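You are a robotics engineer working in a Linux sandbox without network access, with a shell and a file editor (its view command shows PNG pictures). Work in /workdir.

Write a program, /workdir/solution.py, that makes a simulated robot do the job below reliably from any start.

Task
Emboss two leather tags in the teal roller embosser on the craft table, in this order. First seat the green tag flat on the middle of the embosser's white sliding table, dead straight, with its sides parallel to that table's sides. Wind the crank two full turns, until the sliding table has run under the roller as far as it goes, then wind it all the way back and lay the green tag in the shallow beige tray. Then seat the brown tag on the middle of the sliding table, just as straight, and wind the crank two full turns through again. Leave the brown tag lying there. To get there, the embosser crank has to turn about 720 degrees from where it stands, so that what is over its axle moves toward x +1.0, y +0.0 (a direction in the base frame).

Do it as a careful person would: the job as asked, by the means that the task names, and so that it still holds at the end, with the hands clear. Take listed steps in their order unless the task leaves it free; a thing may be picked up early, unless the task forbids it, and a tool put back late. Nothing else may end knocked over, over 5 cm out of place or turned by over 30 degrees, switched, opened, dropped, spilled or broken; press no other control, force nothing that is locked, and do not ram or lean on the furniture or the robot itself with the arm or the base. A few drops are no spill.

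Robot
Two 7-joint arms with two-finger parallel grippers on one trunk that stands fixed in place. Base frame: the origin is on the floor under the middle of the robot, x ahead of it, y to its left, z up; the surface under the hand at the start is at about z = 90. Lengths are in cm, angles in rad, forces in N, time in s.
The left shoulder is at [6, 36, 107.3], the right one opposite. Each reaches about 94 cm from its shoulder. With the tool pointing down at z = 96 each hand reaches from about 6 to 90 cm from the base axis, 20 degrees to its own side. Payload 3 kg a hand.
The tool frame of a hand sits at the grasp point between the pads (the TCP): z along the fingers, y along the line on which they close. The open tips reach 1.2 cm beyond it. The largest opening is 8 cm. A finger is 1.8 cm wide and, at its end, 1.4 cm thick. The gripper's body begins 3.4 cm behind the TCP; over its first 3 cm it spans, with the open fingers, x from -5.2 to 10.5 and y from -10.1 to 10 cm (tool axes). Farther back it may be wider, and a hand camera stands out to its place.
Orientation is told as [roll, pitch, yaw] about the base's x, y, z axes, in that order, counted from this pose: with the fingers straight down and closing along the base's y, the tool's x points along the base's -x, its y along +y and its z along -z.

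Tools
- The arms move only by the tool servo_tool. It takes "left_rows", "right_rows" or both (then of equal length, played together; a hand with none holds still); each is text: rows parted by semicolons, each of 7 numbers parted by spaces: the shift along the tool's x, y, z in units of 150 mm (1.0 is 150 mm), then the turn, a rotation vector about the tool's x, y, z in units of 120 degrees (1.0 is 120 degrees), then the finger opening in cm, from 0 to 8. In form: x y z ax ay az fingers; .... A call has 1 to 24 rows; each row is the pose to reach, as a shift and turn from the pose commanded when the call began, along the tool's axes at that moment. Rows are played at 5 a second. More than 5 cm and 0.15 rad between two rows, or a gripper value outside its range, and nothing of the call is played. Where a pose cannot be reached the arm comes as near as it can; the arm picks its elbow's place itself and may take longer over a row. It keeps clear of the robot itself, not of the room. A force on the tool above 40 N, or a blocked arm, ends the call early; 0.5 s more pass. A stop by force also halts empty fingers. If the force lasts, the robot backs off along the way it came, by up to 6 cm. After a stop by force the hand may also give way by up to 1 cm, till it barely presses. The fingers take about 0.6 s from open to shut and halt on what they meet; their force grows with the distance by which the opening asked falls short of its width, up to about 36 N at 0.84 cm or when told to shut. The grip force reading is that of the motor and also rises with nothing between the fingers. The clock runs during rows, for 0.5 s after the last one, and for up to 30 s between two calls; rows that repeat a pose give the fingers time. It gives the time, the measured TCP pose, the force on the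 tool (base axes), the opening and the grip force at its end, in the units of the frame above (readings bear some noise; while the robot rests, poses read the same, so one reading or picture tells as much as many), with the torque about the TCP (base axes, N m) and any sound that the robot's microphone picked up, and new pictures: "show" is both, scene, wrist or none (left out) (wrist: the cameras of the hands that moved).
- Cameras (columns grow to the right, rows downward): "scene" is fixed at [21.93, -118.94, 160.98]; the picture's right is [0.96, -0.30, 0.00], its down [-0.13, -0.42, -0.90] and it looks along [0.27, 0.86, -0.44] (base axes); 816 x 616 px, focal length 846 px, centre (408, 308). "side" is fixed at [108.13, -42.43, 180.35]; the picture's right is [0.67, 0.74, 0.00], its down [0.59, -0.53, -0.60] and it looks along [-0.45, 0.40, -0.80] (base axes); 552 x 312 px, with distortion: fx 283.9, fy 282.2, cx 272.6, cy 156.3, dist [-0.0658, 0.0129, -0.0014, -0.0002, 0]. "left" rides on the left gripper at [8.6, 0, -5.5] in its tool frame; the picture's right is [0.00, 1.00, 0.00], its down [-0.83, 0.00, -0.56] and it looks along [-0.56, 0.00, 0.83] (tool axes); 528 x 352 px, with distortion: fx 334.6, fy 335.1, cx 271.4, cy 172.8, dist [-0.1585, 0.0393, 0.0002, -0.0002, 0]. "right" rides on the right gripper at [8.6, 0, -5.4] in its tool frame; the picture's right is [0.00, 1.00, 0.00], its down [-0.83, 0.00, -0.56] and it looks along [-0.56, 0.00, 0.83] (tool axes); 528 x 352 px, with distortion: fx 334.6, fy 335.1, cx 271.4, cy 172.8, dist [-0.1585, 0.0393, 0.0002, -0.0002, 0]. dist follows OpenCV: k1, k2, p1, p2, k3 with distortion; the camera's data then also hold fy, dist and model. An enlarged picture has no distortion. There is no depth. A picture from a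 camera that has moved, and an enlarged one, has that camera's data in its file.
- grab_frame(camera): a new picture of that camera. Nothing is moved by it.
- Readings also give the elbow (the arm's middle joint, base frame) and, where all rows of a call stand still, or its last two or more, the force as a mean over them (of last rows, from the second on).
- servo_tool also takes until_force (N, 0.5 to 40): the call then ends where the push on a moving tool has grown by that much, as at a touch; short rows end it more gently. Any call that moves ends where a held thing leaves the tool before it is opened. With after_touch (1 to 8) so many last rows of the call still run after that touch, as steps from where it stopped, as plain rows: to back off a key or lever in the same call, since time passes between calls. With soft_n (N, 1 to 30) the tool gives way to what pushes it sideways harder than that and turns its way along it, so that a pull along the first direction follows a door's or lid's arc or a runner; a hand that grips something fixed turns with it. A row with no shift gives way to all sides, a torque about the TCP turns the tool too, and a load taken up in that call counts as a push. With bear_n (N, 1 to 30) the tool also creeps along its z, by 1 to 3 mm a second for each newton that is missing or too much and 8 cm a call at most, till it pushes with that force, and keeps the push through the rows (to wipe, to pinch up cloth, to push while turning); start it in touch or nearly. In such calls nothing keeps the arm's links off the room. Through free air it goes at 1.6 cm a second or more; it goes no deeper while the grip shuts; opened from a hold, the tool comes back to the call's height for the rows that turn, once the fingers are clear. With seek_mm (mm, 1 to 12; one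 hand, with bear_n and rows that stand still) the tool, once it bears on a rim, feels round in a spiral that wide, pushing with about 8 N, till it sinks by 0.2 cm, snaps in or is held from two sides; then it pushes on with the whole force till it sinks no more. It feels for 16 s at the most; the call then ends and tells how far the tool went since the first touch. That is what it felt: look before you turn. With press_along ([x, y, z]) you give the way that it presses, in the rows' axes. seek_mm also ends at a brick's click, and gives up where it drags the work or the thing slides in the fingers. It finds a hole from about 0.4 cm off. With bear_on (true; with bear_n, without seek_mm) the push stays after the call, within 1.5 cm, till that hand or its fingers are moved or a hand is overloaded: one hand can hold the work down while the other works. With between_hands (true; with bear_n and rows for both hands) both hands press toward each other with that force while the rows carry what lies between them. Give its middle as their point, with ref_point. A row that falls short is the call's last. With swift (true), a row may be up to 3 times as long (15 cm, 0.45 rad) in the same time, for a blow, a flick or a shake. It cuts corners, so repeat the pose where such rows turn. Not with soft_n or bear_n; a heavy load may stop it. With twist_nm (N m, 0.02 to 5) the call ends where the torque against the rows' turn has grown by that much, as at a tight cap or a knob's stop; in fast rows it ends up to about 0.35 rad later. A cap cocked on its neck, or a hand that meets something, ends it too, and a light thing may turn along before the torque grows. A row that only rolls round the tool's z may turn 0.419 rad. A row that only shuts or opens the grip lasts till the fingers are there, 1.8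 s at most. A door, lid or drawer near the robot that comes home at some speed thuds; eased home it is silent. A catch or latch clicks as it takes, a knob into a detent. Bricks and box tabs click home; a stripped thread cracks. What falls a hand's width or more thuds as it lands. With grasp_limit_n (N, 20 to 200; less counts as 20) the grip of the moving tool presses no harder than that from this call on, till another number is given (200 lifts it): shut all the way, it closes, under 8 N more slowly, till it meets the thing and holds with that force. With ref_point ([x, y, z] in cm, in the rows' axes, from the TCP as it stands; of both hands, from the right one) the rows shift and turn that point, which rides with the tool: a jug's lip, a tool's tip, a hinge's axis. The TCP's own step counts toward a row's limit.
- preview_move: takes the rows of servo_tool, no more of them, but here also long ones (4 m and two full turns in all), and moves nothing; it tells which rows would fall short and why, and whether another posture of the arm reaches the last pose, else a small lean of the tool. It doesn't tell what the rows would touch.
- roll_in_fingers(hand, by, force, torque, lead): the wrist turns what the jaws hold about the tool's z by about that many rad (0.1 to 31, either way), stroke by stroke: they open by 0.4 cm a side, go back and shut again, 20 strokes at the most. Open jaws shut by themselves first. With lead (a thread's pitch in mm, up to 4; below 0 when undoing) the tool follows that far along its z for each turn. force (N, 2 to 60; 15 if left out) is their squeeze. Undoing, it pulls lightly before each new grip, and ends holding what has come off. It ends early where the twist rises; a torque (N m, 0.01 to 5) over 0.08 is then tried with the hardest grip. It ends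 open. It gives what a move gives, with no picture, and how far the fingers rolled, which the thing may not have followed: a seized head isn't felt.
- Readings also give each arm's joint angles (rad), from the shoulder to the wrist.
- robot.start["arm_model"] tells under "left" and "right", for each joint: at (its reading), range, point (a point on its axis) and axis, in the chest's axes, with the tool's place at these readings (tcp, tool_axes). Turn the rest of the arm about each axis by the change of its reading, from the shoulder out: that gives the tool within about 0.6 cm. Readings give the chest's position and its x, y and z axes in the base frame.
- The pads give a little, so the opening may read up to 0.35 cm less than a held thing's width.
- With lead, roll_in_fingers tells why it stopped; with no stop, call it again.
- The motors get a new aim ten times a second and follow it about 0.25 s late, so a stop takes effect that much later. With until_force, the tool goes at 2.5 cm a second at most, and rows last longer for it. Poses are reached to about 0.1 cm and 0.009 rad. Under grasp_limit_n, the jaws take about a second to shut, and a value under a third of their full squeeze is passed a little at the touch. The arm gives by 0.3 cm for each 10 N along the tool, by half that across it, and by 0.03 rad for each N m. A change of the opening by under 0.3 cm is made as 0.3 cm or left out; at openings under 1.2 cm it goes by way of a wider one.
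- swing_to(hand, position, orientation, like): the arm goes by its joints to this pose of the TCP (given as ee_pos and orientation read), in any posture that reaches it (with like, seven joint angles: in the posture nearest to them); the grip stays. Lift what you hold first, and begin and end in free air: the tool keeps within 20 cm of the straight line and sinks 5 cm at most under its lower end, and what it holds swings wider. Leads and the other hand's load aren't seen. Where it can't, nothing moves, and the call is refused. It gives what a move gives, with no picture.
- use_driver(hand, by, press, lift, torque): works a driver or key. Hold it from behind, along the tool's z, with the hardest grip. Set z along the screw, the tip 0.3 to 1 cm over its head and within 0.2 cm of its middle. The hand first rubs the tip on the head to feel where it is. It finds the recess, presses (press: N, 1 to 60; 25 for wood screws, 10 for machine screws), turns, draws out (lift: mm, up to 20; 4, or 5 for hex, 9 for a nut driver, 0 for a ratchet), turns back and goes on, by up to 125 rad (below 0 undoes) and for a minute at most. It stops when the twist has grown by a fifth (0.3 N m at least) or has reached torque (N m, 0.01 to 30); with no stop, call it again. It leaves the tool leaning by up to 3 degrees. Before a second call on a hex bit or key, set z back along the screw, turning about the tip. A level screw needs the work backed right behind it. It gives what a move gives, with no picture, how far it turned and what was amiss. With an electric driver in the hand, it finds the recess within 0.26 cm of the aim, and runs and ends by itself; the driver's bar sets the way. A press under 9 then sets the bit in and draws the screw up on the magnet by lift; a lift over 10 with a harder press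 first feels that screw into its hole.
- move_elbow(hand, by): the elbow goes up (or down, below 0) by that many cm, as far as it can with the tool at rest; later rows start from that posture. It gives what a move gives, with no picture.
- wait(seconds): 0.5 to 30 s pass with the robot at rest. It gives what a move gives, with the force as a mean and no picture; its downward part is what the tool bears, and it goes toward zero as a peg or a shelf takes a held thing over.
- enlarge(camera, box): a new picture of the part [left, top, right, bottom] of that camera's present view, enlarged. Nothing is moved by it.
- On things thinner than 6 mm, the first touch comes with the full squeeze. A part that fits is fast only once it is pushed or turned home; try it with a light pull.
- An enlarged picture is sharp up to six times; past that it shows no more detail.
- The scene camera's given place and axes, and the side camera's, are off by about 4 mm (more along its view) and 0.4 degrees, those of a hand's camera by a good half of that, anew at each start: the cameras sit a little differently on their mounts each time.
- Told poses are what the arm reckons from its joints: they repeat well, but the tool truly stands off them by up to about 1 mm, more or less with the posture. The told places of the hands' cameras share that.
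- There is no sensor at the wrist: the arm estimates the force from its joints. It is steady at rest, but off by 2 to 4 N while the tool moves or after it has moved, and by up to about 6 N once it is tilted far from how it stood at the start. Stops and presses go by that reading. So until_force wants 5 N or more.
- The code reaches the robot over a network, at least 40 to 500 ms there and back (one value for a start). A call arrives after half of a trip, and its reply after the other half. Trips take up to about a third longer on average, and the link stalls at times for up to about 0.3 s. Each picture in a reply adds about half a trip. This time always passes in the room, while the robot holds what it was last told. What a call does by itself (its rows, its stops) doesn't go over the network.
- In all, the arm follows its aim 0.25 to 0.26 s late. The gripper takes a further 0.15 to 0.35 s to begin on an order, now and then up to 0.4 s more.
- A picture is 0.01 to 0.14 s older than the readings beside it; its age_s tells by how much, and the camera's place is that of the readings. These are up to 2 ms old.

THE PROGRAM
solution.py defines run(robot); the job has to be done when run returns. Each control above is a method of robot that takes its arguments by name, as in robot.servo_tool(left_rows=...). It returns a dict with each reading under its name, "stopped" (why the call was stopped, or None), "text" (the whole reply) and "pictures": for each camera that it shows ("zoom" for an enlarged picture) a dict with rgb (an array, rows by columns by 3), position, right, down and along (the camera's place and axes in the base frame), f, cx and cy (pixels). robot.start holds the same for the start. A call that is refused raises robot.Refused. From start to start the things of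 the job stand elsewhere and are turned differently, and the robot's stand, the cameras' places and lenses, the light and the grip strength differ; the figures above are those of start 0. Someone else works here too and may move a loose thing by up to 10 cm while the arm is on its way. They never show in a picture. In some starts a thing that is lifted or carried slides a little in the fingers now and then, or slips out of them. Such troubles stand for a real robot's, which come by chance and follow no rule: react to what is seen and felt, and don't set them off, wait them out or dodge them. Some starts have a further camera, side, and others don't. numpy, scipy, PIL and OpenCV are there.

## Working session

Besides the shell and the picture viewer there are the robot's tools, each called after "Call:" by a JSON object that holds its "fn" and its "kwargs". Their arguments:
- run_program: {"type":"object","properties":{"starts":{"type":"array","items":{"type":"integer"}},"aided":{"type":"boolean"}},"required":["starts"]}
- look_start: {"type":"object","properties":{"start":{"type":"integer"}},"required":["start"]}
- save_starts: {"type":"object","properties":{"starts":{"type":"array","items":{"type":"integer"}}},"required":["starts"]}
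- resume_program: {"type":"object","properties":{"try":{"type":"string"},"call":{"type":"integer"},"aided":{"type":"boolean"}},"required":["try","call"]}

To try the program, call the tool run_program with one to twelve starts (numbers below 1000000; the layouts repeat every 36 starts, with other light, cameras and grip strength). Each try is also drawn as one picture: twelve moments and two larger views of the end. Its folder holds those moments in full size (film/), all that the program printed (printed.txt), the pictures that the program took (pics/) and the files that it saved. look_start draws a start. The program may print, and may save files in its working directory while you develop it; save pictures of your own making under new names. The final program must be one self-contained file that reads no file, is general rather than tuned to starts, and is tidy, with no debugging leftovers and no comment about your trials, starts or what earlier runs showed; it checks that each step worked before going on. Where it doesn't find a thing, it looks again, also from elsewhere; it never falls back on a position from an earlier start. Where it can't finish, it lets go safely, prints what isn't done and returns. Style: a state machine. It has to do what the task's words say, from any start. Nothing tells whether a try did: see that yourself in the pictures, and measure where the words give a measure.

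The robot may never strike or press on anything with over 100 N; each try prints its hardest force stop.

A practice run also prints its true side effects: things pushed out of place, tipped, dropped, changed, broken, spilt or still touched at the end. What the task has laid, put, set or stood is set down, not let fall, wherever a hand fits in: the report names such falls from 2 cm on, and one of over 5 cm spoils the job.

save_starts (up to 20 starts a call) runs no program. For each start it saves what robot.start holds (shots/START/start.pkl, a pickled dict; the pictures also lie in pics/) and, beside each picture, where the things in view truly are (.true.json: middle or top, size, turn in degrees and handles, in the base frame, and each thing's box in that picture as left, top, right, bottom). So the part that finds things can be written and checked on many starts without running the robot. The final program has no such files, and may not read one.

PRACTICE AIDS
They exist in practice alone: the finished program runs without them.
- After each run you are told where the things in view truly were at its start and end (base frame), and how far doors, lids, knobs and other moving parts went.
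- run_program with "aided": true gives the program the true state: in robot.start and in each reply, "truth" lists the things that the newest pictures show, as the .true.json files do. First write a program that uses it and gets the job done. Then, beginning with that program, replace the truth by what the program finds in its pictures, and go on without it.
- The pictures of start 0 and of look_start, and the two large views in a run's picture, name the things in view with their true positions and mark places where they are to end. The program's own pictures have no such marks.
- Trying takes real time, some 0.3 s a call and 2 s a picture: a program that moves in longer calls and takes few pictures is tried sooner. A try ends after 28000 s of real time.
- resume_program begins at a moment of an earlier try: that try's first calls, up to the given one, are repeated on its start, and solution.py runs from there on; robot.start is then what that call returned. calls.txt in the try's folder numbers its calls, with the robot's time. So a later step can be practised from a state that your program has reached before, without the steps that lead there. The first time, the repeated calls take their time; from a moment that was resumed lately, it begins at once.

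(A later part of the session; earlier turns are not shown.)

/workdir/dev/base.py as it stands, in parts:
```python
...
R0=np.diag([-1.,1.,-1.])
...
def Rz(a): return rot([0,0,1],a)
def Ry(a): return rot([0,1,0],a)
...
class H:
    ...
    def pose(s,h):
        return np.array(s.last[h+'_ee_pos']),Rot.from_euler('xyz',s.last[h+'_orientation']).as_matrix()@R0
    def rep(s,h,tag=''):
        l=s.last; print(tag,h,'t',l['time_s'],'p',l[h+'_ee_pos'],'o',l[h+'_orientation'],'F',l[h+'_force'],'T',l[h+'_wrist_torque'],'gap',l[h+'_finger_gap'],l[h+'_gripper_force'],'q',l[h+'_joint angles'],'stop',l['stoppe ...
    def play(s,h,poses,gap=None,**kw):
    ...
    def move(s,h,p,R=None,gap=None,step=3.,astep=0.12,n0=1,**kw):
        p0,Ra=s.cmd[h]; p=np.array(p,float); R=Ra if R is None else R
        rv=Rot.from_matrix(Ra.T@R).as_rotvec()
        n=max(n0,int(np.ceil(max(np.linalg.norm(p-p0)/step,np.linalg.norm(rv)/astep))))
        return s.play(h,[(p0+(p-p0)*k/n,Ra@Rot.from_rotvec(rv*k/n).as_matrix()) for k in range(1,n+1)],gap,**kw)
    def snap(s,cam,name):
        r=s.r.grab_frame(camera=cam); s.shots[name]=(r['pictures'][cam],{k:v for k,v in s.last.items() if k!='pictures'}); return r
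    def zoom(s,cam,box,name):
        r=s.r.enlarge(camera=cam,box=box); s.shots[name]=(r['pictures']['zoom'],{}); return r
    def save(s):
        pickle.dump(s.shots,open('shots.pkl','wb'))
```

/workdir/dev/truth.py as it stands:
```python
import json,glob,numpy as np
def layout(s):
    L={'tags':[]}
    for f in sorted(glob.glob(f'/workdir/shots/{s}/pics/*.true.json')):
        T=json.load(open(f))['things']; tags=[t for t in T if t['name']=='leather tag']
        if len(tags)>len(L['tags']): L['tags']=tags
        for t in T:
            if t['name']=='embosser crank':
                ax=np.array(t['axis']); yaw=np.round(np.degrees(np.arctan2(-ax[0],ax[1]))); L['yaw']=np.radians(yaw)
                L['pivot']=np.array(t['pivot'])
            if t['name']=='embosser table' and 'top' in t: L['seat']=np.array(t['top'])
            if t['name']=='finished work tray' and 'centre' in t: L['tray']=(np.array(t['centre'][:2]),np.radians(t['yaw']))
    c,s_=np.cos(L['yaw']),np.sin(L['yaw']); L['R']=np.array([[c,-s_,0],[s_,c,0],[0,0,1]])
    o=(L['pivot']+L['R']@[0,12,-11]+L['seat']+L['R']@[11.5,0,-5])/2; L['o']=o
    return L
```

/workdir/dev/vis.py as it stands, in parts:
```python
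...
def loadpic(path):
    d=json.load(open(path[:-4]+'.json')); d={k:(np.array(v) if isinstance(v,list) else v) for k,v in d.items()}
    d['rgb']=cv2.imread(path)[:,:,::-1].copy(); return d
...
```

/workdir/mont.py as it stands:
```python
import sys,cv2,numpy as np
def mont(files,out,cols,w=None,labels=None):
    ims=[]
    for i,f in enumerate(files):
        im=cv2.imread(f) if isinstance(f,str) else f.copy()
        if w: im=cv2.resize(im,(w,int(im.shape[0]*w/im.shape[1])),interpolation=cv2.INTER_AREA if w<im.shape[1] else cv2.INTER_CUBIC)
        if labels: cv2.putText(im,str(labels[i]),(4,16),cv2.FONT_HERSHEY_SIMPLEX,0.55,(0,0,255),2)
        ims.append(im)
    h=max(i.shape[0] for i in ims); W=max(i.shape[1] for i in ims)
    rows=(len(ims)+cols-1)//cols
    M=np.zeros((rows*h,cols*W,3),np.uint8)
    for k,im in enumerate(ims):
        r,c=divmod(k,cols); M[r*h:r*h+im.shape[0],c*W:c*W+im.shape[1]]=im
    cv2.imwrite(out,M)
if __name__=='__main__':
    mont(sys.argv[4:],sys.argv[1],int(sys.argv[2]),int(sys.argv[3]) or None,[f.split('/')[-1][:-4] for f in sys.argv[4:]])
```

View /workdir/v/a.png

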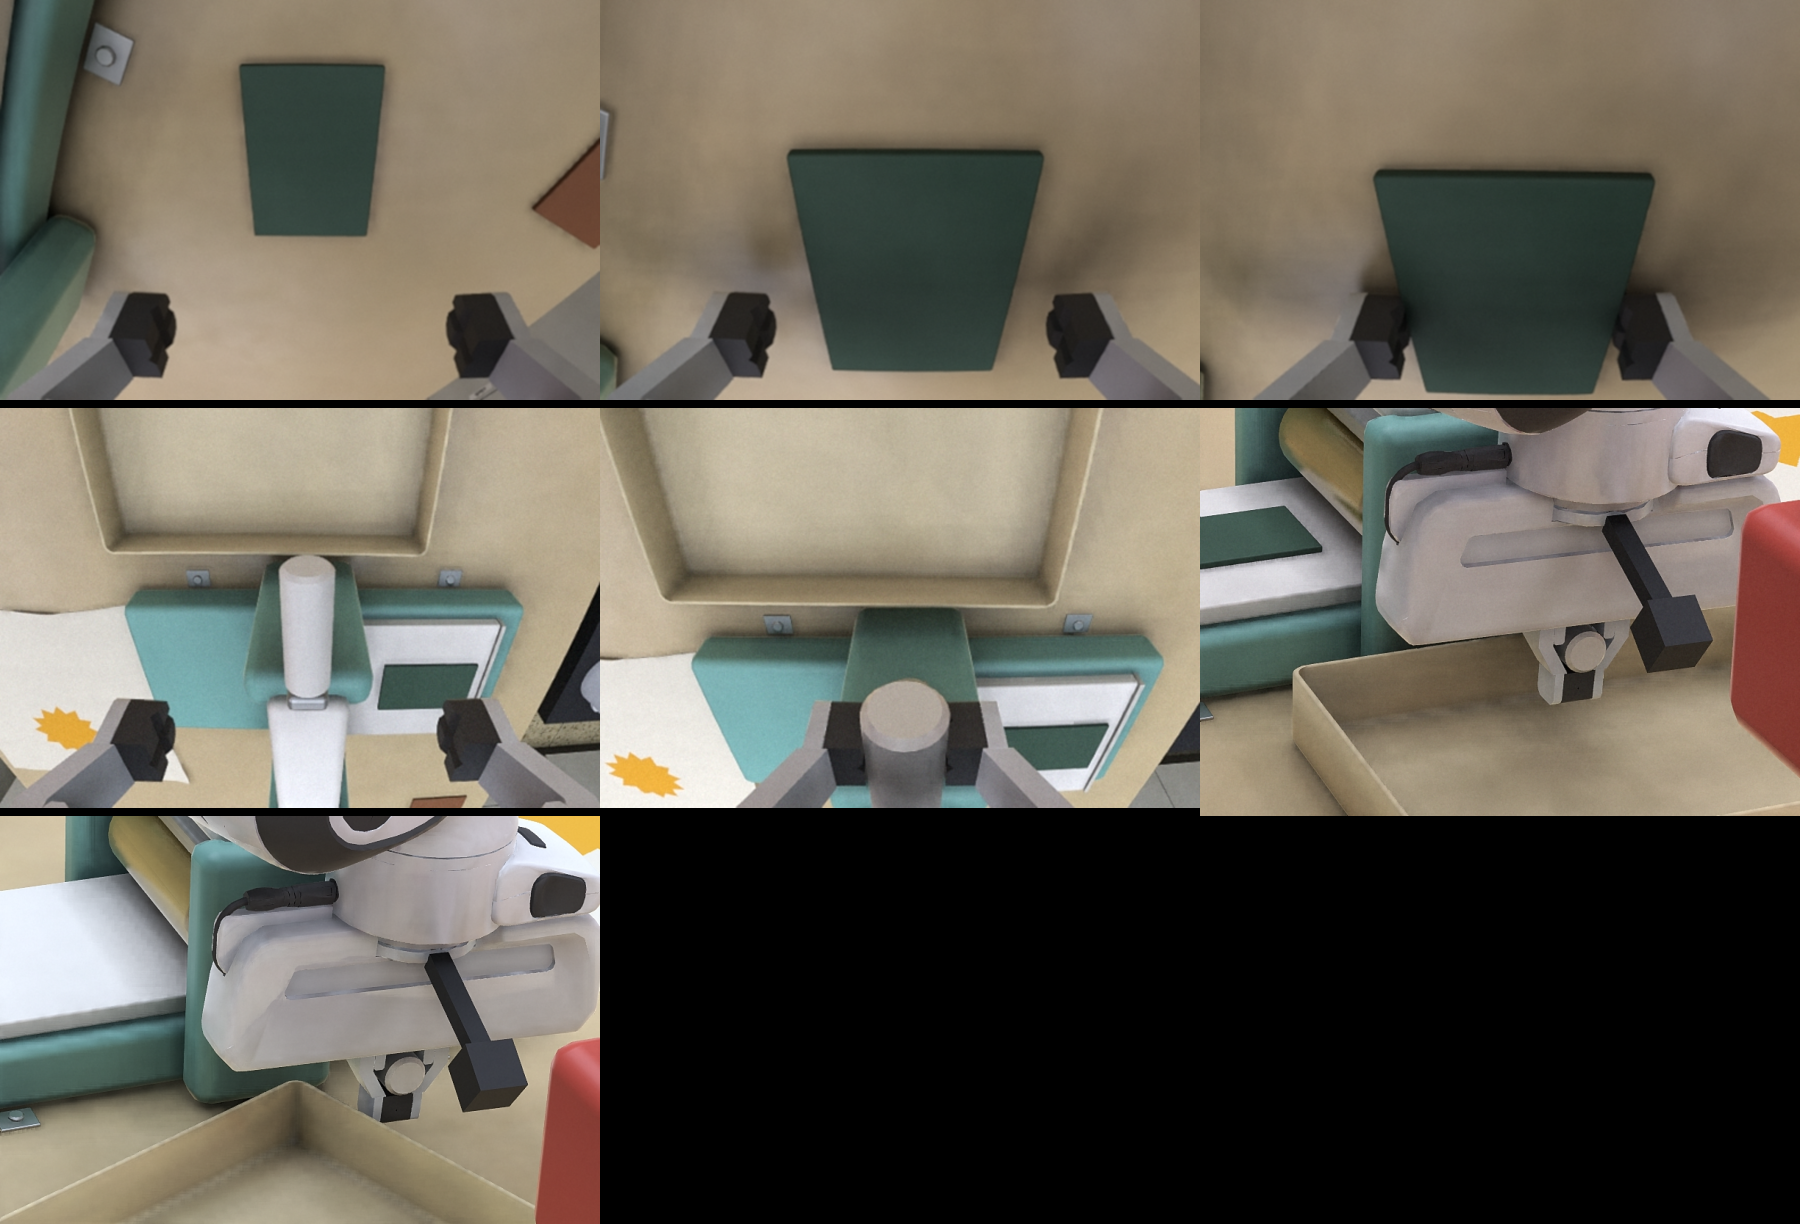

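```bash
cd /workdir; cat > dev/e3.py <<'E'
def tr(r,name,key='centre'): return [t for t in r['truth'] if t['name']==name and key in t]
def run(robot):
    h=H(robot); st=robot.start
    seat=np.array(tr(st,'embosser table','top')[0]['top']); o=seat+[11.5,0,-5]
    tag=tr(st,'leather tag')[0]
    a=np.radians((tag['yaw']+90+90)%180-90); R=Rz(a)@R0; c=np.array(tag['centre'])
    h.move('left',[c[0],c[1],100],R,gap=8,show='wrist'); tag=tr(h.last,'leather tag')[0]; c=np.array(tag['centre'])
    h.move('left',[c[0],c[1],92.2],R)
    h.move('left',[c[0],c[1],90.5],R,n0=8,until_force=6)
    p=h.pose('left')[0]; h.move('left',p+[0,0,0.1],R)
    h.move('left',p+[0,0,0.1],R,gap=0,n0=1); h.rep('left','grip')
    h.move('left',p+[0,0,9],R)
    h.move('left',[seat[0]-3,(c[1]+seat[1])*.5,101],R0); h.move('left',seat+[0,0,3],R0)
    h.move('left',seat+[0,0,0.4],R0,n0=8,until_force=6)
    p=h.pose('left')[0]; h.move('left',p+[0,0,0.05],R0); h.move('left',p+[0,0,0.05],R0,gap=8)
    h.move('left',p+[-3,0,12],R0)
    h.move('left',[50,seat[1]+30,115],R0)
    Rc=Rz(np.pi/2)@R0
    def cp(t): return o+[6.5*np.sin(t),-18.3,11-2.0+6.5*np.cos(t)]
    h.move('right',cp(0)+[0,0,7],Rc,gap=5)
    h.move('right',cp(0),Rc,until_force=8); h.rep('right','at')
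    h.move('right',cp(0),Rc,gap=0.8,n0=3); h.rep('right','grip'); h.snap('right','c1')
    cam=st['pictures']['scene']; d=o+[0,-17,9]-cam['position']; u=cam['f']*(d@cam['right'])/(d@cam['along'])+408; v=cam['f']*(d@cam['down'])/(d@cam['along'])+308
    def show(r,tag):
        l=h.last; T={t['name']:t for t in r['truth'] if 'centre' in t}; g=tr(r,'leather tag')[0]
        print(tag,'crank',T.get('embosser crank',{}).get('now'),'yoke',T.get('embosser yoke',{}).get('now'),'tray',T.get('finished work tray',{}).get('centre'),T.get('finished work tray',{}).get('yaw'),'tag',g['centre'],g['yaw'],'F',l['right_force'],'err',np.round(h.pose('right')[0]-h.cmd['right'][0],2),'gap',l['right_finger_gap'],l['right_gripper_force'],(l['stopped'] or '')[:90])
    A=list(range(30,721,30)); A=A+[730,740]+A[::-1][1:]+[0,-10,-20]; last=0
    for a in A:
        ts=np.radians(np.linspace(last,a,4)[1:]); last=a
        ok=h.play('right',[(cp(t),Rc) for t in ts],until_force=25)
        if a in (150,180) or not ok: r=h.zoom('scene',[u-100,v-75,u+100,v+75],f'z{a}')
        else: r=h.last
        show(r,a)
        if not ok and 0<a<720: break
    h.move('right',h.cmd['right'][0],Rc,gap=5); h.move('right',h.cmd['right'][0]+[0,0,10],Rc)
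    h.snap('scene','end')
    h.save()
E
cat dev/base.py dev/e3.py > solution.py
```

```text
(no output)
```

Call:
{"fn": "run_program", "kwargs": {"starts": [34,11], "aided": true}}

```text
start 34: the program ran to its end; ended at 51 s after 30 calls; force stops 5, the hardest at 59 N; side effects: embosser crank is still touched; luggage tag1 was dropped, not set down; leather tag was let fall 10 cm into its place; picture: runs/005_start34/film.png
truly, at the start (base frame, cm): leather tag middle [72.0, 58.9, 90.2], turned 146.0 degrees; embosser table top [53.5, 35.0, 95.0], turned -90.0 degrees; embosser crank middle [65.0, 20.2, 105.3], turned to 0.0 degrees (shut 0.0, open 720.0); finished work tray top [77.6, 6.2, 90.2], turned -154.0 degrees; leather tag middle [58.7, 62.9, 90.2], turned -71.0 degrees; badge press lever middle [59.2, -28.1, 127.0], turned to -0.0 degrees (shut 0.0, open 65.0); badge press ram middle [59.0, -22.0, 105.1], slid to -0.0 (shut 0.0, open 5.0); embosser yoke middle [65.0, 35.0, 101.2], slid to -0.0 (shut 0.0, open 0.8); embosser table middle [58.3, 35.0, 94.5], slid to 0.0 (shut 0.0, open 16.0); finished work tray middle [77.6, 6.2, 92.0], turned -154.0 degrees; embosser roller middle [65.0, 35.0, 97.8], turned to 0.0 degrees (shut 0.0, open 360.0)
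truly, at the end (base frame, cm): leather tag middle [64.6, 55.6, 90.2], turned 114.0 degrees; embosser table top [53.5, 35.0, 95.0], turned -90.0 degrees; embosser crank middle [65.1, 20.2, 105.3], turned to 1.3 degrees (shut 0.0, open 720.0); finished work tray top [76.2, 6.5, 90.2], turned -155.0 degrees; leather tag middle [58.7, 62.9, 90.2], turned -71.0 degrees; finished work tray middle [76.2, 6.5, 92.0], turned -155.0 degrees; embosser roller middle [65.0, 35.0, 97.8], turned to 0.0 degrees (shut 0.0, open 360.0); embosser table middle [58.3, 35.0, 94.5], slid to 0.03 (shut 0.0, open 16.0); embosser yoke middle [65.0, 35.0, 101.2], slid to -0.0 (shut 0.0, open 0.8); badge press ram middle [59.0, -22.0, 105.1], slid to -0.0 (shut 0.0, open 5.0)
truly, parts that move: embosser crank turns from 0 (shut) to 720 (open) degrees: 0 at the start, 0 to 1.3 on the way, 1.3 at the end; badge press lever turns from 0 (shut) to 65 (open) degrees: -0 at the start, -0 to -0 on the way, -0 at the end; badge press ram slides from 0 (shut) to 50 (open) mm: -0 at the start, -0 to -0 on the way, -0 at the end; embosser yoke slides from 0 (shut) to 8 (open) mm: -0 at the start, -0 to -0 on the way, -0 at the end; embosser table slides from 0 (shut) to 160 (open) mm: 0 at the start, 0 to 0.3 on the way, 0.3 at the end; embosser roller turns from 0 (shut) to 360 (open) degrees: 0 at the start, 0 to 0 on the way, 0 at the end
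grip left t 10.3 p [71.95, 58.86, 91.29] o [-0.002, 0.0, 0.978] F [-0.4, 0.4, 0.0] T [0.0, -0.2, 0.05] gap 5.88 22.8 q [-0.274, 0.627, -0.073, 1.58, 0.056, 0.935, 0.611] stop None cmd [72.03 58.87 91.28]
at right t 29.3 p [62.47, 12.93, 108.33] o [0.002, -0.002, 1.176] F [0.5, -0.5, 0.1] T [0.07, 0.11, 0.11] gap 5.0 0.0 q [0.586, 0.714, 0.218, 1.0, -0.141, 1.44, -0.403] stop None cmd [ 65.   16.7 105.5]
grip right t 31.2 p [62.47, 12.92, 108.32] o [0.002, -0.002, 1.175] F [0.3, -0.7, -0.2] T [0.13, 0.1, 0.08] gap 0.81 0.1 q [0.586, 0.714, 0.218, 1.0, -0.141, 1.44, -0.403] stop None cmd [ 65.   16.7 105.5]
30 crank 0.0 yoke -0.0 tray [77.6, 6.2, 92.0] -154.0 tag [64.6, 55.6, 90.2] 114.0 F [-0.4, 0.8, -0.6] err [-2.78 -5.    2.77] gap 0.81 0.1 
60 crank 0.0 yoke -0.0 tray [77.6, 6.2, 92.0] -154.0 tag [64.6, 55.6, 90.2] 114.0 F [1.5, 0.1, 0.2] err [-2.98 -5.98  2.85] gap 0.81 0.2 
90 crank 0.0 yoke -0.0 tray [77.6, 6.2, 92.0] -154.0 tag [64.6, 55.6, 90.2] 114.0 F [0.4, 1.1, 0.1] err [-3.03 -6.22  2.83] gap 0.81 0.0 
120 crank 0.0 yoke -0.0 tray [77.6, 6.2, 92.0] -154.0 tag [64.6, 55.6, 90.2] 114.0 F [1.6, -1.0, 0.1] err [-3.04 -5.95  2.86] gap 0.81 0.0 
150 crank -0.0 yoke -0.0 tray [77.6, 6.2, 92.0] -154.0 tag [64.6, 55.6, 90.2] 114.0 F [4.7, -10.7, 4.4] err [-2.35 -5.52  3.08] gap 0.81 0.1 
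180 crank -0.0 yoke -0.0 tray [77.6, 6.2, 92.0] -154.0 tag [64.6, 55.6, 90.2] 114.0 F [12.6, -23.7, 2.2] err [-1.43 -4.99  2.9 ] gap 0.81 0.0 
210 crank 0.0 yoke -0.0 tray [76.2, 6.5, 92.0] -155.0 tag [64.6, 55.6, 90.2] 114.0 F [1.3, 1.9, 0.4] err [0. 0. 0.] gap 0.81 0.1 stopped in row 3 (right hand): the force on the tool passed its limit at 40 N (the reading

start 11: the program ran to its end; ended at 46 s after 28 calls; force stops 0; side effects: none; picture: runs/005_start11/film.png
truly, at the start (base frame, cm): leather tag middle [51.8, 34.4, 90.2], turned 120.0 degrees; embosser table top [53.5, 15.0, 95.0], turned -90.0 degrees; embosser crank middle [65.0, 0.3, 105.3], turned to 0.0 degrees (shut 0.0, open 720.0); finished work tray top [68.4, -8.7, 90.2], turned 179.0 degrees; leather tag middle [43.8, 49.1, 90.2], turned 91.0 degrees; embosser yoke middle [65.0, 15.0, 101.2], slid to -0.0 (shut 0.0, open 0.8); embosser roller middle [65.0, 15.0, 97.8], turned to 0.0 degrees (shut 0.0, open 360.0); finished work tray middle [68.4, -8.7, 92.0], turned 179.0 degrees; embosser table middle [58.3, 15.0, 94.5], slid to 0.0 (shut 0.0, open 16.0); badge press ram middle [59.0, -42.0, 105.1], slid to -0.0 (shut 0.0, open 5.0); badge press lever middle [59.2, -48.1, 127.0], turned to -0.0 degrees (shut 0.0, open 65.0)
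truly, at the end (base frame, cm): leather tag middle [56.8, 14.9, 95.2], turned 89.0 degrees; embosser table top [56.9, 15.0, 95.0], turned -90.0 degrees; embosser crank middle [66.8, 0.3, 97.1], turned to 155.1 degrees (shut 0.0, open 720.0); finished work tray top [68.4, -8.7, 90.2], turned 179.0 degrees; leather tag middle [43.8, 49.1, 90.2], turned 91.0 degrees; finished work tray middle [68.4, -8.7, 92.0], turned 179.0 degrees; embosser yoke middle [65.0, 15.0, 101.2], slid to -0.0 (shut 0.0, open 0.8); embosser roller middle [65.0, 15.0, 97.8], turned to 0.0 degrees (shut 0.0, open 360.0); embosser table middle [61.7, 15.0, 94.5], slid to 3.45 (shut 0.0, open 16.0); felt pen middle [101.0, -4.2, 90.8], turned -90.0 degrees; felt pen middle [101.0, -7.7, 90.8], turned -87.0 degrees; felt pen middle [101.0, -11.2, 90.8], turned -84.0 degrees; badge press ram middle [59.0, -42.0, 105.1], slid to -0.0 (shut 0.0, open 5.0); printed canvas middle [98.1, 25.1, 90.1], its own corners [[82.2, 8.6, 90.2], [112.5, 8.4, 90.5], [113.3, 40.7, 90.1], [83.1, 40.9, 90.6]], 100% lying open
truly, parts that move: embosser crank turns from 0 (shut) to 720 (open) degrees: 0 at the start, 0 to 155.6 on the way, 155.1 at the end; embosser yoke slides from 0 (shut) to 8 (open) mm: -0 at the start, -0 to -0 on the way, -0 at the end; embosser roller turns from 0 (shut) to 360 (open) degrees: 0 at the start, 0 to 0 on the way, 0 at the end; embosser table slides from 0 (shut) to 160 (open) mm: 0 at the start, 0 to 34.6 on the way, 34.5 at the end; badge press ram slides from 0 (shut) to 50 (open) mm: -0 at the start, -0 to -0 on the way, -0 at the end; badge press lever turns from 0 (shut) to 65 (open) degrees: -0 at the start, -0 to -0 on the way, -0 at the end; craft pen drawer slides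 from 0 (shut) to 368 (open) mm: 0 at the start, 0 to 0 on the way, 0 at the end
grip left t 8.7 p [51.8, 34.43, 91.29] o [-0.005, -0.002, 0.524] F [0.0, 0.4, -1.0] T [-0.07, 0.07, 0.04] gap 5.9 30.9 q [0.017, 0.003, 0.017, 2.534, 0.007, 0.599, 0.553] stop None cmd [51.81 34.44 91.28]
at right t 27.9 p [64.98, -3.31, 105.48] o [-0.004, 0.002, 1.571] F [0.4, 0.1, 1.6] T [0.11, 0.23, 0.0] gap 5.0 0.1 q [0.34, 0.408, 0.199, 1.559, -0.087, 1.182, -1.014] stop None cmd [ 65.   -3.3 105.5]
grip right t 29.5 p [64.99, -3.31, 105.5] o [-0.004, 0.0, 1.571] F [0.3, 0.2, 1.5] T [0.12, 0.24, -0.01] gap 0.78 0.1 q [0.34, 0.408, 0.199, 1.559, -0.087, 1.182, -1.014] stop None cmd [ 65.   -3.3 105.5]
30 crank 25.0 yoke -0.0 tray [68.4, -8.7, 92.0] 179.0 tag [54.0, 14.9, 95.2] 89.0 F [-3.7, 1.6, 1.8] err [-0.02  0.01  0.01] gap 0.8 0.8 
60 crank 56.2 yoke -0.0 tray [68.4, -8.7, 92.0] 179.0 tag [54.7, 14.9, 95.2] 89.0 F [-0.5, 1.3, 2.8] err [ 0.05 -0.05 -0.03] gap 0.78 0.1 
90 crank 86.7 yoke -0.0 tray [68.4, -8.7, 92.0] 179.0 tag [55.3, 14.9, 95.2] 89.0 F [-0.8, -0.3, 1.7] err [ 0.01 -0.02 -0.01] gap 0.78 0.0 
120 crank 116.1 yoke -0.0 tray [68.4, -8.7, 92.0] 179.0 tag [56.0, 14.9, 95.2] 89.0 F [0.5, 0.1, 2.4] err [ 0.02 -0.06  0.02] gap 0.78 0.1 
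150 crank 153.5 yoke -0.0 tray [68.4, -8.7, 92.0] 179.0 tag [56.8, 14.9, 95.2] 89.0 F [3.4, -5.5, 1.5] err [ 0.15 -0.32 -0.  ] gap 0.8 0.5 
180 crank 155.6 yoke -0.0 tray [68.4, -8.7, 92.0] 179.0 tag [56.9, 14.9, 95.2] 89.0 F [12.7, 3.8, -2.6] err [0. 0. 0.] gap 1.0 7.3 stopped in row 3 (right hand): the force on the tool changed by as much as was asked; the
```

```bash
cd /workdir
cat > dev/e4.py <<'E'
def tr(r,name,key='centre'): return [t for t in r['truth'] if t['name']==name and key in t]
def run(robot):
    h=H(robot); st=robot.start
    seat=np.array(tr(st,'embosser table','top')[0]['top']); o=seat+[11.5,0,-5]
    tag=tr(st,'leather tag')[0]
    a=np.radians((tag['yaw']+90+90)%180-90); R=Rz(a)@R0; c=np.array(tag['centre'])
    # drag test on brown
    b=np.array(tr(st,'leather tag')[1]['centre']); Rd=Ry(-0.35)@R0
    h.move('left',[b[0],b[1],94],Rd,gap=2.5); h.move('left',[b[0],b[1],90.5],Rd,n0=10,until_force=5); h.rep('left','press')
    p=h.pose('left')[0]; h.move('left',p+[4,0,-0.05],Rd,step=0.5,show='wrist'); h.rep('left','drag'); print(tr(h.last,'leather tag')[1])
    h.move('left',p+[0,-3,-0.15],Rd,step=0.5,show='wrist'); h.rep('left','drag'); print(tr(h.last,'leather tag')[1])
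    h.move('left',p+[0,-3,8],Rd)
    h.move('left',[c[0],c[1],100],R,gap=8,show='wrist'); tag=tr(h.last,'leather tag')[0]; c=np.array(tag['centre'])
    h.move('left',[c[0],c[1],92.2],R)
    h.move('left',[c[0],c[1],90.5],R,n0=8,until_force=6)
    p=h.pose('left')[0]; h.move('left',p+[0,0,0.05],R)
    h.move('left',p+[0,0,0.05],R,gap=0,n0=1); h.rep('left','grip')
    h.move('left',p+[0,0,9],R)
    h.move('left',[seat[0]-3,(c[1]+seat[1])*.5,101],R0); h.move('left',seat+[0,0,3],R0)
    h.move('left',seat+[0,0,0.4],R0,n0=8,until_force=6)
    p=h.pose('left')[0]; h.move('left',p+[0,0,0.05],R0); h.move('left',p+[0,0,0.05],R0,gap=8)
    h.move('left',p+[-3,0,12],R0)
    h.move('left',[50,seat[1]+30,115],R0)
    T=tr(st,'finished work tray')[0]; g=np.array(T['centre'])+[-12.8,-2,0.8]
    h.move('right',g+[0,0,14],R0); h.snap('right','tray0')
    Rt=Rz(np.pi/2)@R0
    h.move('right',g+[0,0,6],Rt,gap=4); h.move('right',g,Rt,until_force=8); h.move('right',g,Rt,gap=0,grasp_limit_n=20); h.rep('right','traygrip'); h.snap('right','tray1')
    h.move('right',g+[0,-8.5,0],Rt,step=0.8,until_force=15,show='wrist'); h.rep('right','slid'); print(tr(h.last,'finished work tray'))
    h.move('right',g+[0,-8.5,0],Rt,gap=4); h.move('right',g+[0,-8.5,22],Rt,grasp_limit_n=200)
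    Rc=Rz(np.pi/2)@R0
    def cp(t): return o+[6.5*np.sin(t),-17.8,11-2.0+6.5*np.cos(t)]
    h.move('right',cp(0)+[0,0,7],Rc,gap=5)
    h.move('right',cp(0),Rc,until_force=8); h.rep('right','at')
    h.move('right',cp(0),Rc,gap=0.8,n0=3); h.rep('right','grip'); h.snap('right','c1')
    cam=st['pictures']['scene']; d=o+[0,-10,9]-cam['position']; u=cam['f']*(d@cam['right'])/(d@cam['along'])+408; v=cam['f']*(d@cam['down'])/(d@cam['along'])+308
    def show(r,tag):
        l=h.last; T={t['name']:t for t in r['truth'] if 'centre' in t}; g=tr(r,'leather tag')[0]
        print(tag,'crank',T.get('embosser crank',{}).get('now'),'tbl',T.get('embosser table',{}).get('now'),'yoke',T.get('embosser yoke',{}).get('now'),'tag',g['centre'],g['yaw'],'F',l['right_force'],'err',np.round(h.pose('right')[0]-h.cmd['right'][0],2),'gap',l['right_finger_gap'],l['right_gripper_force'],(l['stopped'] or '')[:30])
    A=list(range(45,721,45)); A=A+[726,732]+A[::-1][1:]+[0,-6,-12]; last=0
    for a in A:
        ts=np.radians(np.linspace(last,a,5)[1:]); last=a
        ok=h.play('right',[(cp(t),Rc) for t in ts])
        if a in (180,732) or not ok: r=h.zoom('scene',[u-140,v-105,u+140,v+105],f'z{a}')
        else: r=h.last
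        if a==732: h.snap('right','c732')
        show(r,a)
        if not ok and 0<a<720: break
    h.move('right',cp(0),Rc,gap=5); h.move('right',h.cmd['right'][0]+[0,0,10],Rc)
    h.snap('scene','end')
    h.save()
E
cat dev/base.py dev/e4.py > solution.py
```

```text
(no output)
```

Call:
{"fn": "run_program", "kwargs": {"starts": [11], "aided": true}}

```text
start 11: the program ran to its end; ended at 66 s after 39 calls; force stops 3, the hardest at 47 N; side effects: ready tray was pushed out of place; embosser crank is still touched; picture: runs/006_start11/film.png
truly, at the start (base frame, cm): leather tag middle [51.8, 34.4, 90.2], turned 120.0 degrees; embosser table top [53.5, 15.0, 95.0], turned -90.0 degrees; embosser crank middle [65.0, 0.3, 105.3], turned to 0.0 degrees (shut 0.0, open 720.0); finished work tray top [68.4, -8.7, 90.2], turned 179.0 degrees; leather tag middle [43.8, 49.1, 90.2], turned 91.0 degrees; embosser yoke middle [65.0, 15.0, 101.2], slid to -0.0 (shut 0.0, open 0.8); embosser roller middle [65.0, 15.0, 97.8], turned to 0.0 degrees (shut 0.0, open 360.0); finished work tray middle [68.4, -8.7, 92.0], turned 179.0 degrees; embosser table middle [58.3, 15.0, 94.5], slid to 0.0 (shut 0.0, open 16.0); badge press ram middle [59.0, -42.0, 105.1], slid to -0.0 (shut 0.0, open 5.0); badge press lever middle [59.2, -48.1, 127.0], turned to -0.0 degrees (shut 0.0, open 65.0)
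truly, at the end (base frame, cm): leather tag middle [57.6, 14.9, 95.2], turned 90.0 degrees; embosser table top [57.5, 15.0, 95.0], turned -90.0 degrees; embosser crank middle [65.1, 0.3, 96.7], turned to 179.3 degrees (shut 0.0, open 720.0); finished work tray top [68.5, -17.0, 90.2], turned 180.0 degrees; leather tag middle [41.8, 46.1, 90.2], turned 90.0 degrees; finished work tray middle [68.5, -17.0, 92.0], turned 180.0 degrees; embosser table middle [62.2, 15.0, 94.5], slid to 3.98 (shut 0.0, open 16.0); embosser roller middle [65.0, 15.0, 97.8], turned to 0.0 degrees (shut 0.0, open 360.0); embosser yoke middle [65.0, 15.0, 101.2], slid to -0.0 (shut 0.0, open 0.8); felt pen middle [101.0, -4.2, 90.8], turned -90.0 degrees; felt pen middle [101.0, -7.7, 90.8], turned -87.0 degrees; felt pen middle [101.0, -11.2, 90.8], turned -84.0 degrees; craft pen drawer middle [53.7, 26.7, 70.4], slid to 0.0 (shut 0.0, open 36.8); badge press ram middle [59.0, -42.0, 105.1], slid to -0.0 (shut 0.0, open 5.0); printed canvas middle [98.1, 25.1, 90.1], its own corners [[82.2, 8.6, 90.2], [112.5, 8.4, 90.5], [113.3, 40.7, 90.1], [83.1, 40.9, 90.6]], 100% lying open
truly, parts that move: embosser crank turns from 0 (shut) to 720 (open) degrees: 0 at the start, 0 to 181.4 on the way, 179.3 at the end; embosser yoke slides from 0 (shut) to 8 (open) mm: -0 at the start, -0 to -0 on the way, -0 at the end; embosser roller turns from 0 (shut) to 360 (open) degrees: 0 at the start, 0 to 0 on the way, 0 at the end; embosser table slides from 0 (shut) to 160 (open) mm: 0 at the start, 0 to 40.3 on the way, 39.8 at the end; badge press ram slides from 0 (shut) to 50 (open) mm: -0 at the start, -0 to -0 on the way, -0 at the end; badge press lever turns from 0 (shut) to 65 (open) degrees: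 -0 at the start, -0 to -0 on the way, -0 at the end; craft pen drawer slides from 0 (shut) to 368 (open) mm: 0 at the start, 0 to 0 on the way, 0 at the end
left hand): the force on the tool changed by as much as was asked; the commanded pose now lies on the row's line, as far along as the tool got cmd [43.85 49.14 91.81]
drag left t 7.9 p [47.87, 49.09, 91.79] o [0.0, -0.349, -0.002] F [0.1, 0.3, 1.5] T [-0.13, -0.06, -0.08] gap 2.55 0.1 q [0.363, -0.138, -0.674, 2.8, 0.194, 0.12, -0.51] stop None cmd [47.85 49.14 91.76]
{'name': 'leather tag', 'centre': [45.9, 49.1, 90.2], 'size': [6.0, 9.0, 0.4], 'yaw': 90.0, 'tilt': 0, 'foot_top_z': [90.0, 90.4]}
drag left t 10.7 p [43.91, 46.09, 91.81] o [0.0, -0.354, 0.0] F [1.0, 0.8, 6.0] T [0.06, 0.14, -0.02] gap 2.52 0.1 q [0.134, -0.257, -0.452, 2.951, -0.002, 0.086, -0.321] stop None cmd [43.85 46.14 91.66]
{'name': 'leather tag', 'centre': [41.9, 46.1, 90.2], 'size': [6.0, 9.0, 0.4], 'yaw': 90.0, 'tilt': 0, 'foot_top_z': [90.0, 90.4]}
grip left t 19.4 p [51.74, 34.35, 91.2] o [0.0, -0.002, 0.523] F [1.3, -1.0, -0.7] T [0.12, 0.13, 0.17] gap 5.9 31.1 q [-0.012, 0.005, 0.049, 2.536, -0.003, 0.6, 0.562] stop None cmd [51.74 34.35 91.24]
traygrip right t 42.7 p [55.64, -10.74, 92.74] o [0.002, 0.003, 1.569] F [-0.5, 1.3, 1.2] T [0.02, 0.06, 0.03] gap 0.3 30.5 q [0.344, 0.223, 0.127, 2.182, -0.045, 0.742, -1.065] stop None cmd [ 55.6 -10.7  92.8]
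slid right t 46.8 p [55.63, -19.16, 92.76] o [0.002, 0.004, 1.567] F [-0.7, 1.9, 1.5] T [0.02, 0.13, -0.05] gap 0.3 18.6 q [0.248, 0.14, 0.08, 2.3, -0.023, 0.705, -1.225] stop None cmd [ 55.6 -19.2  92.8]
[{'name': 'finished work tray', 'centre': [68.5, -17.0, 92.0], 'size': [26.0, 20.0, 4.0], 'yaw': 180.0, 'tilt': 0, 'foot_top_z': [90.0, 94.0]}]
at right t 55.8 p [65.02, -2.77, 105.46] o [0.0, 0.004, 1.567] F [-1.2, 0.0, 1.8] T [0.17, 0.11, 0.04] gap 5.0 0.1 q [0.367, 0.421, 0.18, 1.538, -0.082, 1.192, -1.007] stop None cmd [ 65.   -2.8 105.5]
grip right t 57.4 p [65.02, -2.77, 105.46] o [0.0, 0.004, 1.567] F [-1.1, 0.0, 1.7] T [0.18, 0.11, 0.04] gap 0.78 0.0 q [0.365, 0.421, 0.18, 1.538, -0.082, 1.192, -1.007] stop None cmd [ 65.   -2.8 105.5]
45 crank 39.7 tbl 0.88 yoke -0.0 tag [54.5, 14.9, 95.2] 90.0 F [-2.1, 0.7, 0.9] err [0.02 0.01 0.04] gap 0.8 0.5 
90 crank 86.6 tbl 1.92 yoke -0.0 tag [55.5, 14.9, 95.2] 90.0 F [-0.5, 0.3, 1.9] err [ 0.03 -0.05  0.04] gap 0.78 0.0 
135 crank 139.3 tbl 3.1 yoke -0.0 tag [56.7, 14.9, 95.2] 90.0 F [2.0, 0.7, 2.0] err [ 0.02 -0.03 -0.04] gap 0.78 0.0 
180 crank 163.0 tbl 3.62 yoke -0.0 tag [57.2, 14.9, 95.2] 90.0 F [1.5, -7.9, -0.2] err [0. 0. 0.] gap 1.1 0.1 stopped in row 4 (right hand):
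```

```bash
cd /workdir; python3 -c "
import sys; sys.path.insert(0,'dev')
from vis import *; from mont import mont
S=pickle.load(open('runs/006_start11/shots.pkl','rb'))
a=loadpic('shots/5/pics/000_scene.png'); b=loadpic('shots/6/pics/000_scene.png');c=loadpic('shots/1/pics/000_scene.png')
mont([S[k][0]['rgb'][:,:,::-1] for k in ('tray0','tray1','c1','z180')]+[c['rgb'][0:160,190:400,::-1],loadpic('shots/10/pics/000_scene.png')['rgb'][0:160,160:370,::-1]],'v/a.png',3,600)
"
```

```text
(no output)
```

View /workdir/v/a.png

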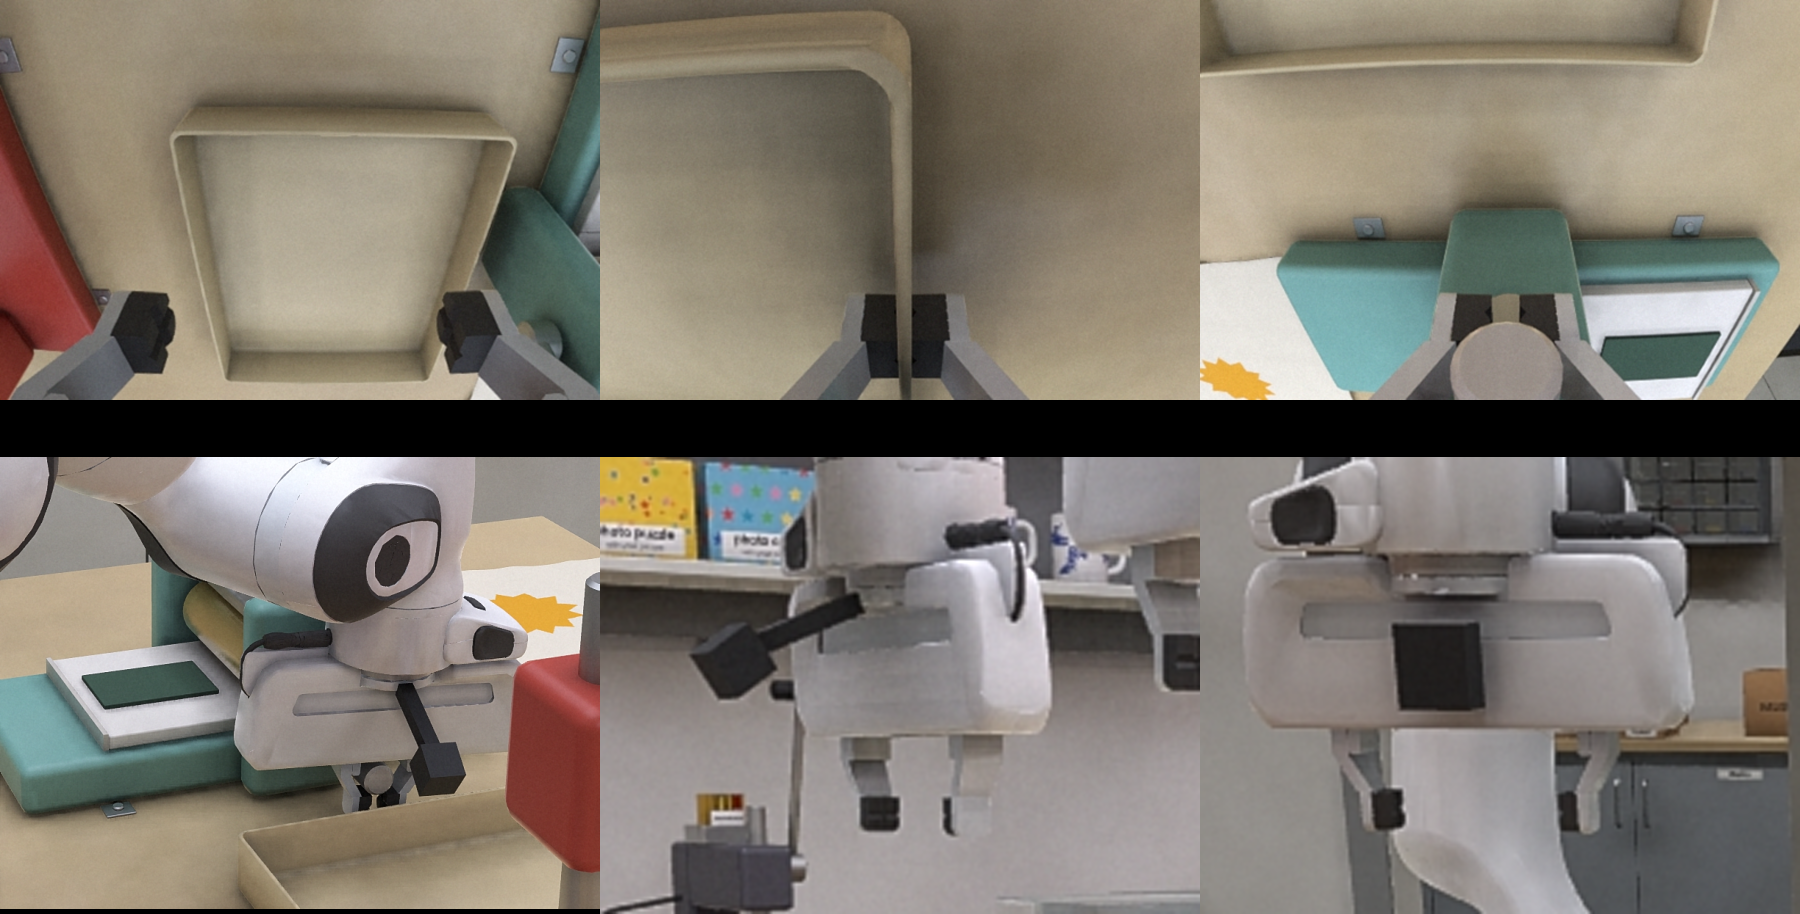

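```bash
cd /workdir; tail -14 runs/006_start11/calls.txt | tr '\n' ';'
cat > dev/e5.py <<'E'
def tr(r,name,key='centre'): return [t for t in r['truth'] if t['name']==name and key in t]
def run(robot):
    h=H(robot); st=robot.start; print(list(st))
    o=np.array([65,15,90.])
    Rc=Rz(np.pi/2)@R0
    def cp(t,v=-19.4): return o+[6.5*np.sin(t),v,11-2.0+6.5*np.cos(t)]
    h.move('right',cp(0)+[0,0,7],Rc,gap=5)
    h.move('right',cp(0),Rc,until_force=8); h.rep('right','at')
    h.move('right',cp(0),Rc,gap=0.8,n0=3); h.rep('right','grip')
    def show(r,tag):
        l=h.last; T={t['name']:t for t in r['truth'] if 'centre' in t}; g=tr(r,'leather tag')[0]
        print(tag,'crank',T.get('embosser crank',{}).get('now'),'tbl',T.get('embosser table',{}).get('now'),'yoke',T.get('embosser yoke',{}).get('now'),'tag',g['centre'],g['yaw'],'F',l['right_force'],'err',np.round(h.pose('right')[0]-h.cmd['right'][0],2),'gap',l['right_finger_gap'],l['right_gripper_force'],(l['stopped'] or '')[:30])
    A=[45,90,135,150,165,180,200,225]+list(range(270,721,45)); A=A+[726,732]+list(range(675,-1,-45))+[-6,-12]; last=0
    for i,a in enumerate(A):
        ts=np.radians(np.linspace(last,a,5)[1:]); last=a
        ok=h.play('right',[(cp(t),Rc) for t in ts])
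        if a==732: h.snap('right','c732'); h.snap('scene','s732')
        show(h.last,a)
        if not ok and 0<a<720: break
        if i<8 and i>0:
            h.move('right',cp(ts[-1],-16.3),step=0.3,until_force=7); print('     probe',np.round(h.pose('right')[0]-o,2),bool(h.last['stopped']),h.last['right_force'],h.last['right_wrist_torque'])
            h.move('right',cp(ts[-1]),Rc)
    h.move('right',cp(0),Rc,gap=5); h.move('right',h.cmd['right'][0]+[0,0,10],Rc)
    h.save()
E
cat dev/base.py dev/e5.py > solution.py
```

```text
26 48.2 s servo_tool;27 50.4 s servo_tool;28 52.4 s servo_tool;29 55.8 s servo_tool;30 57.4 s servo_tool;31 57.5 s grab_frame;32 58.9 s servo_tool;33 60.3 s servo_tool;34 61.7 s servo_tool;35 63.4 s servo_tool;36 63.5 s enlarge;37 64.5 s servo_tool;38 65.5 s servo_tool;39 65.6 s grab_frame;
```

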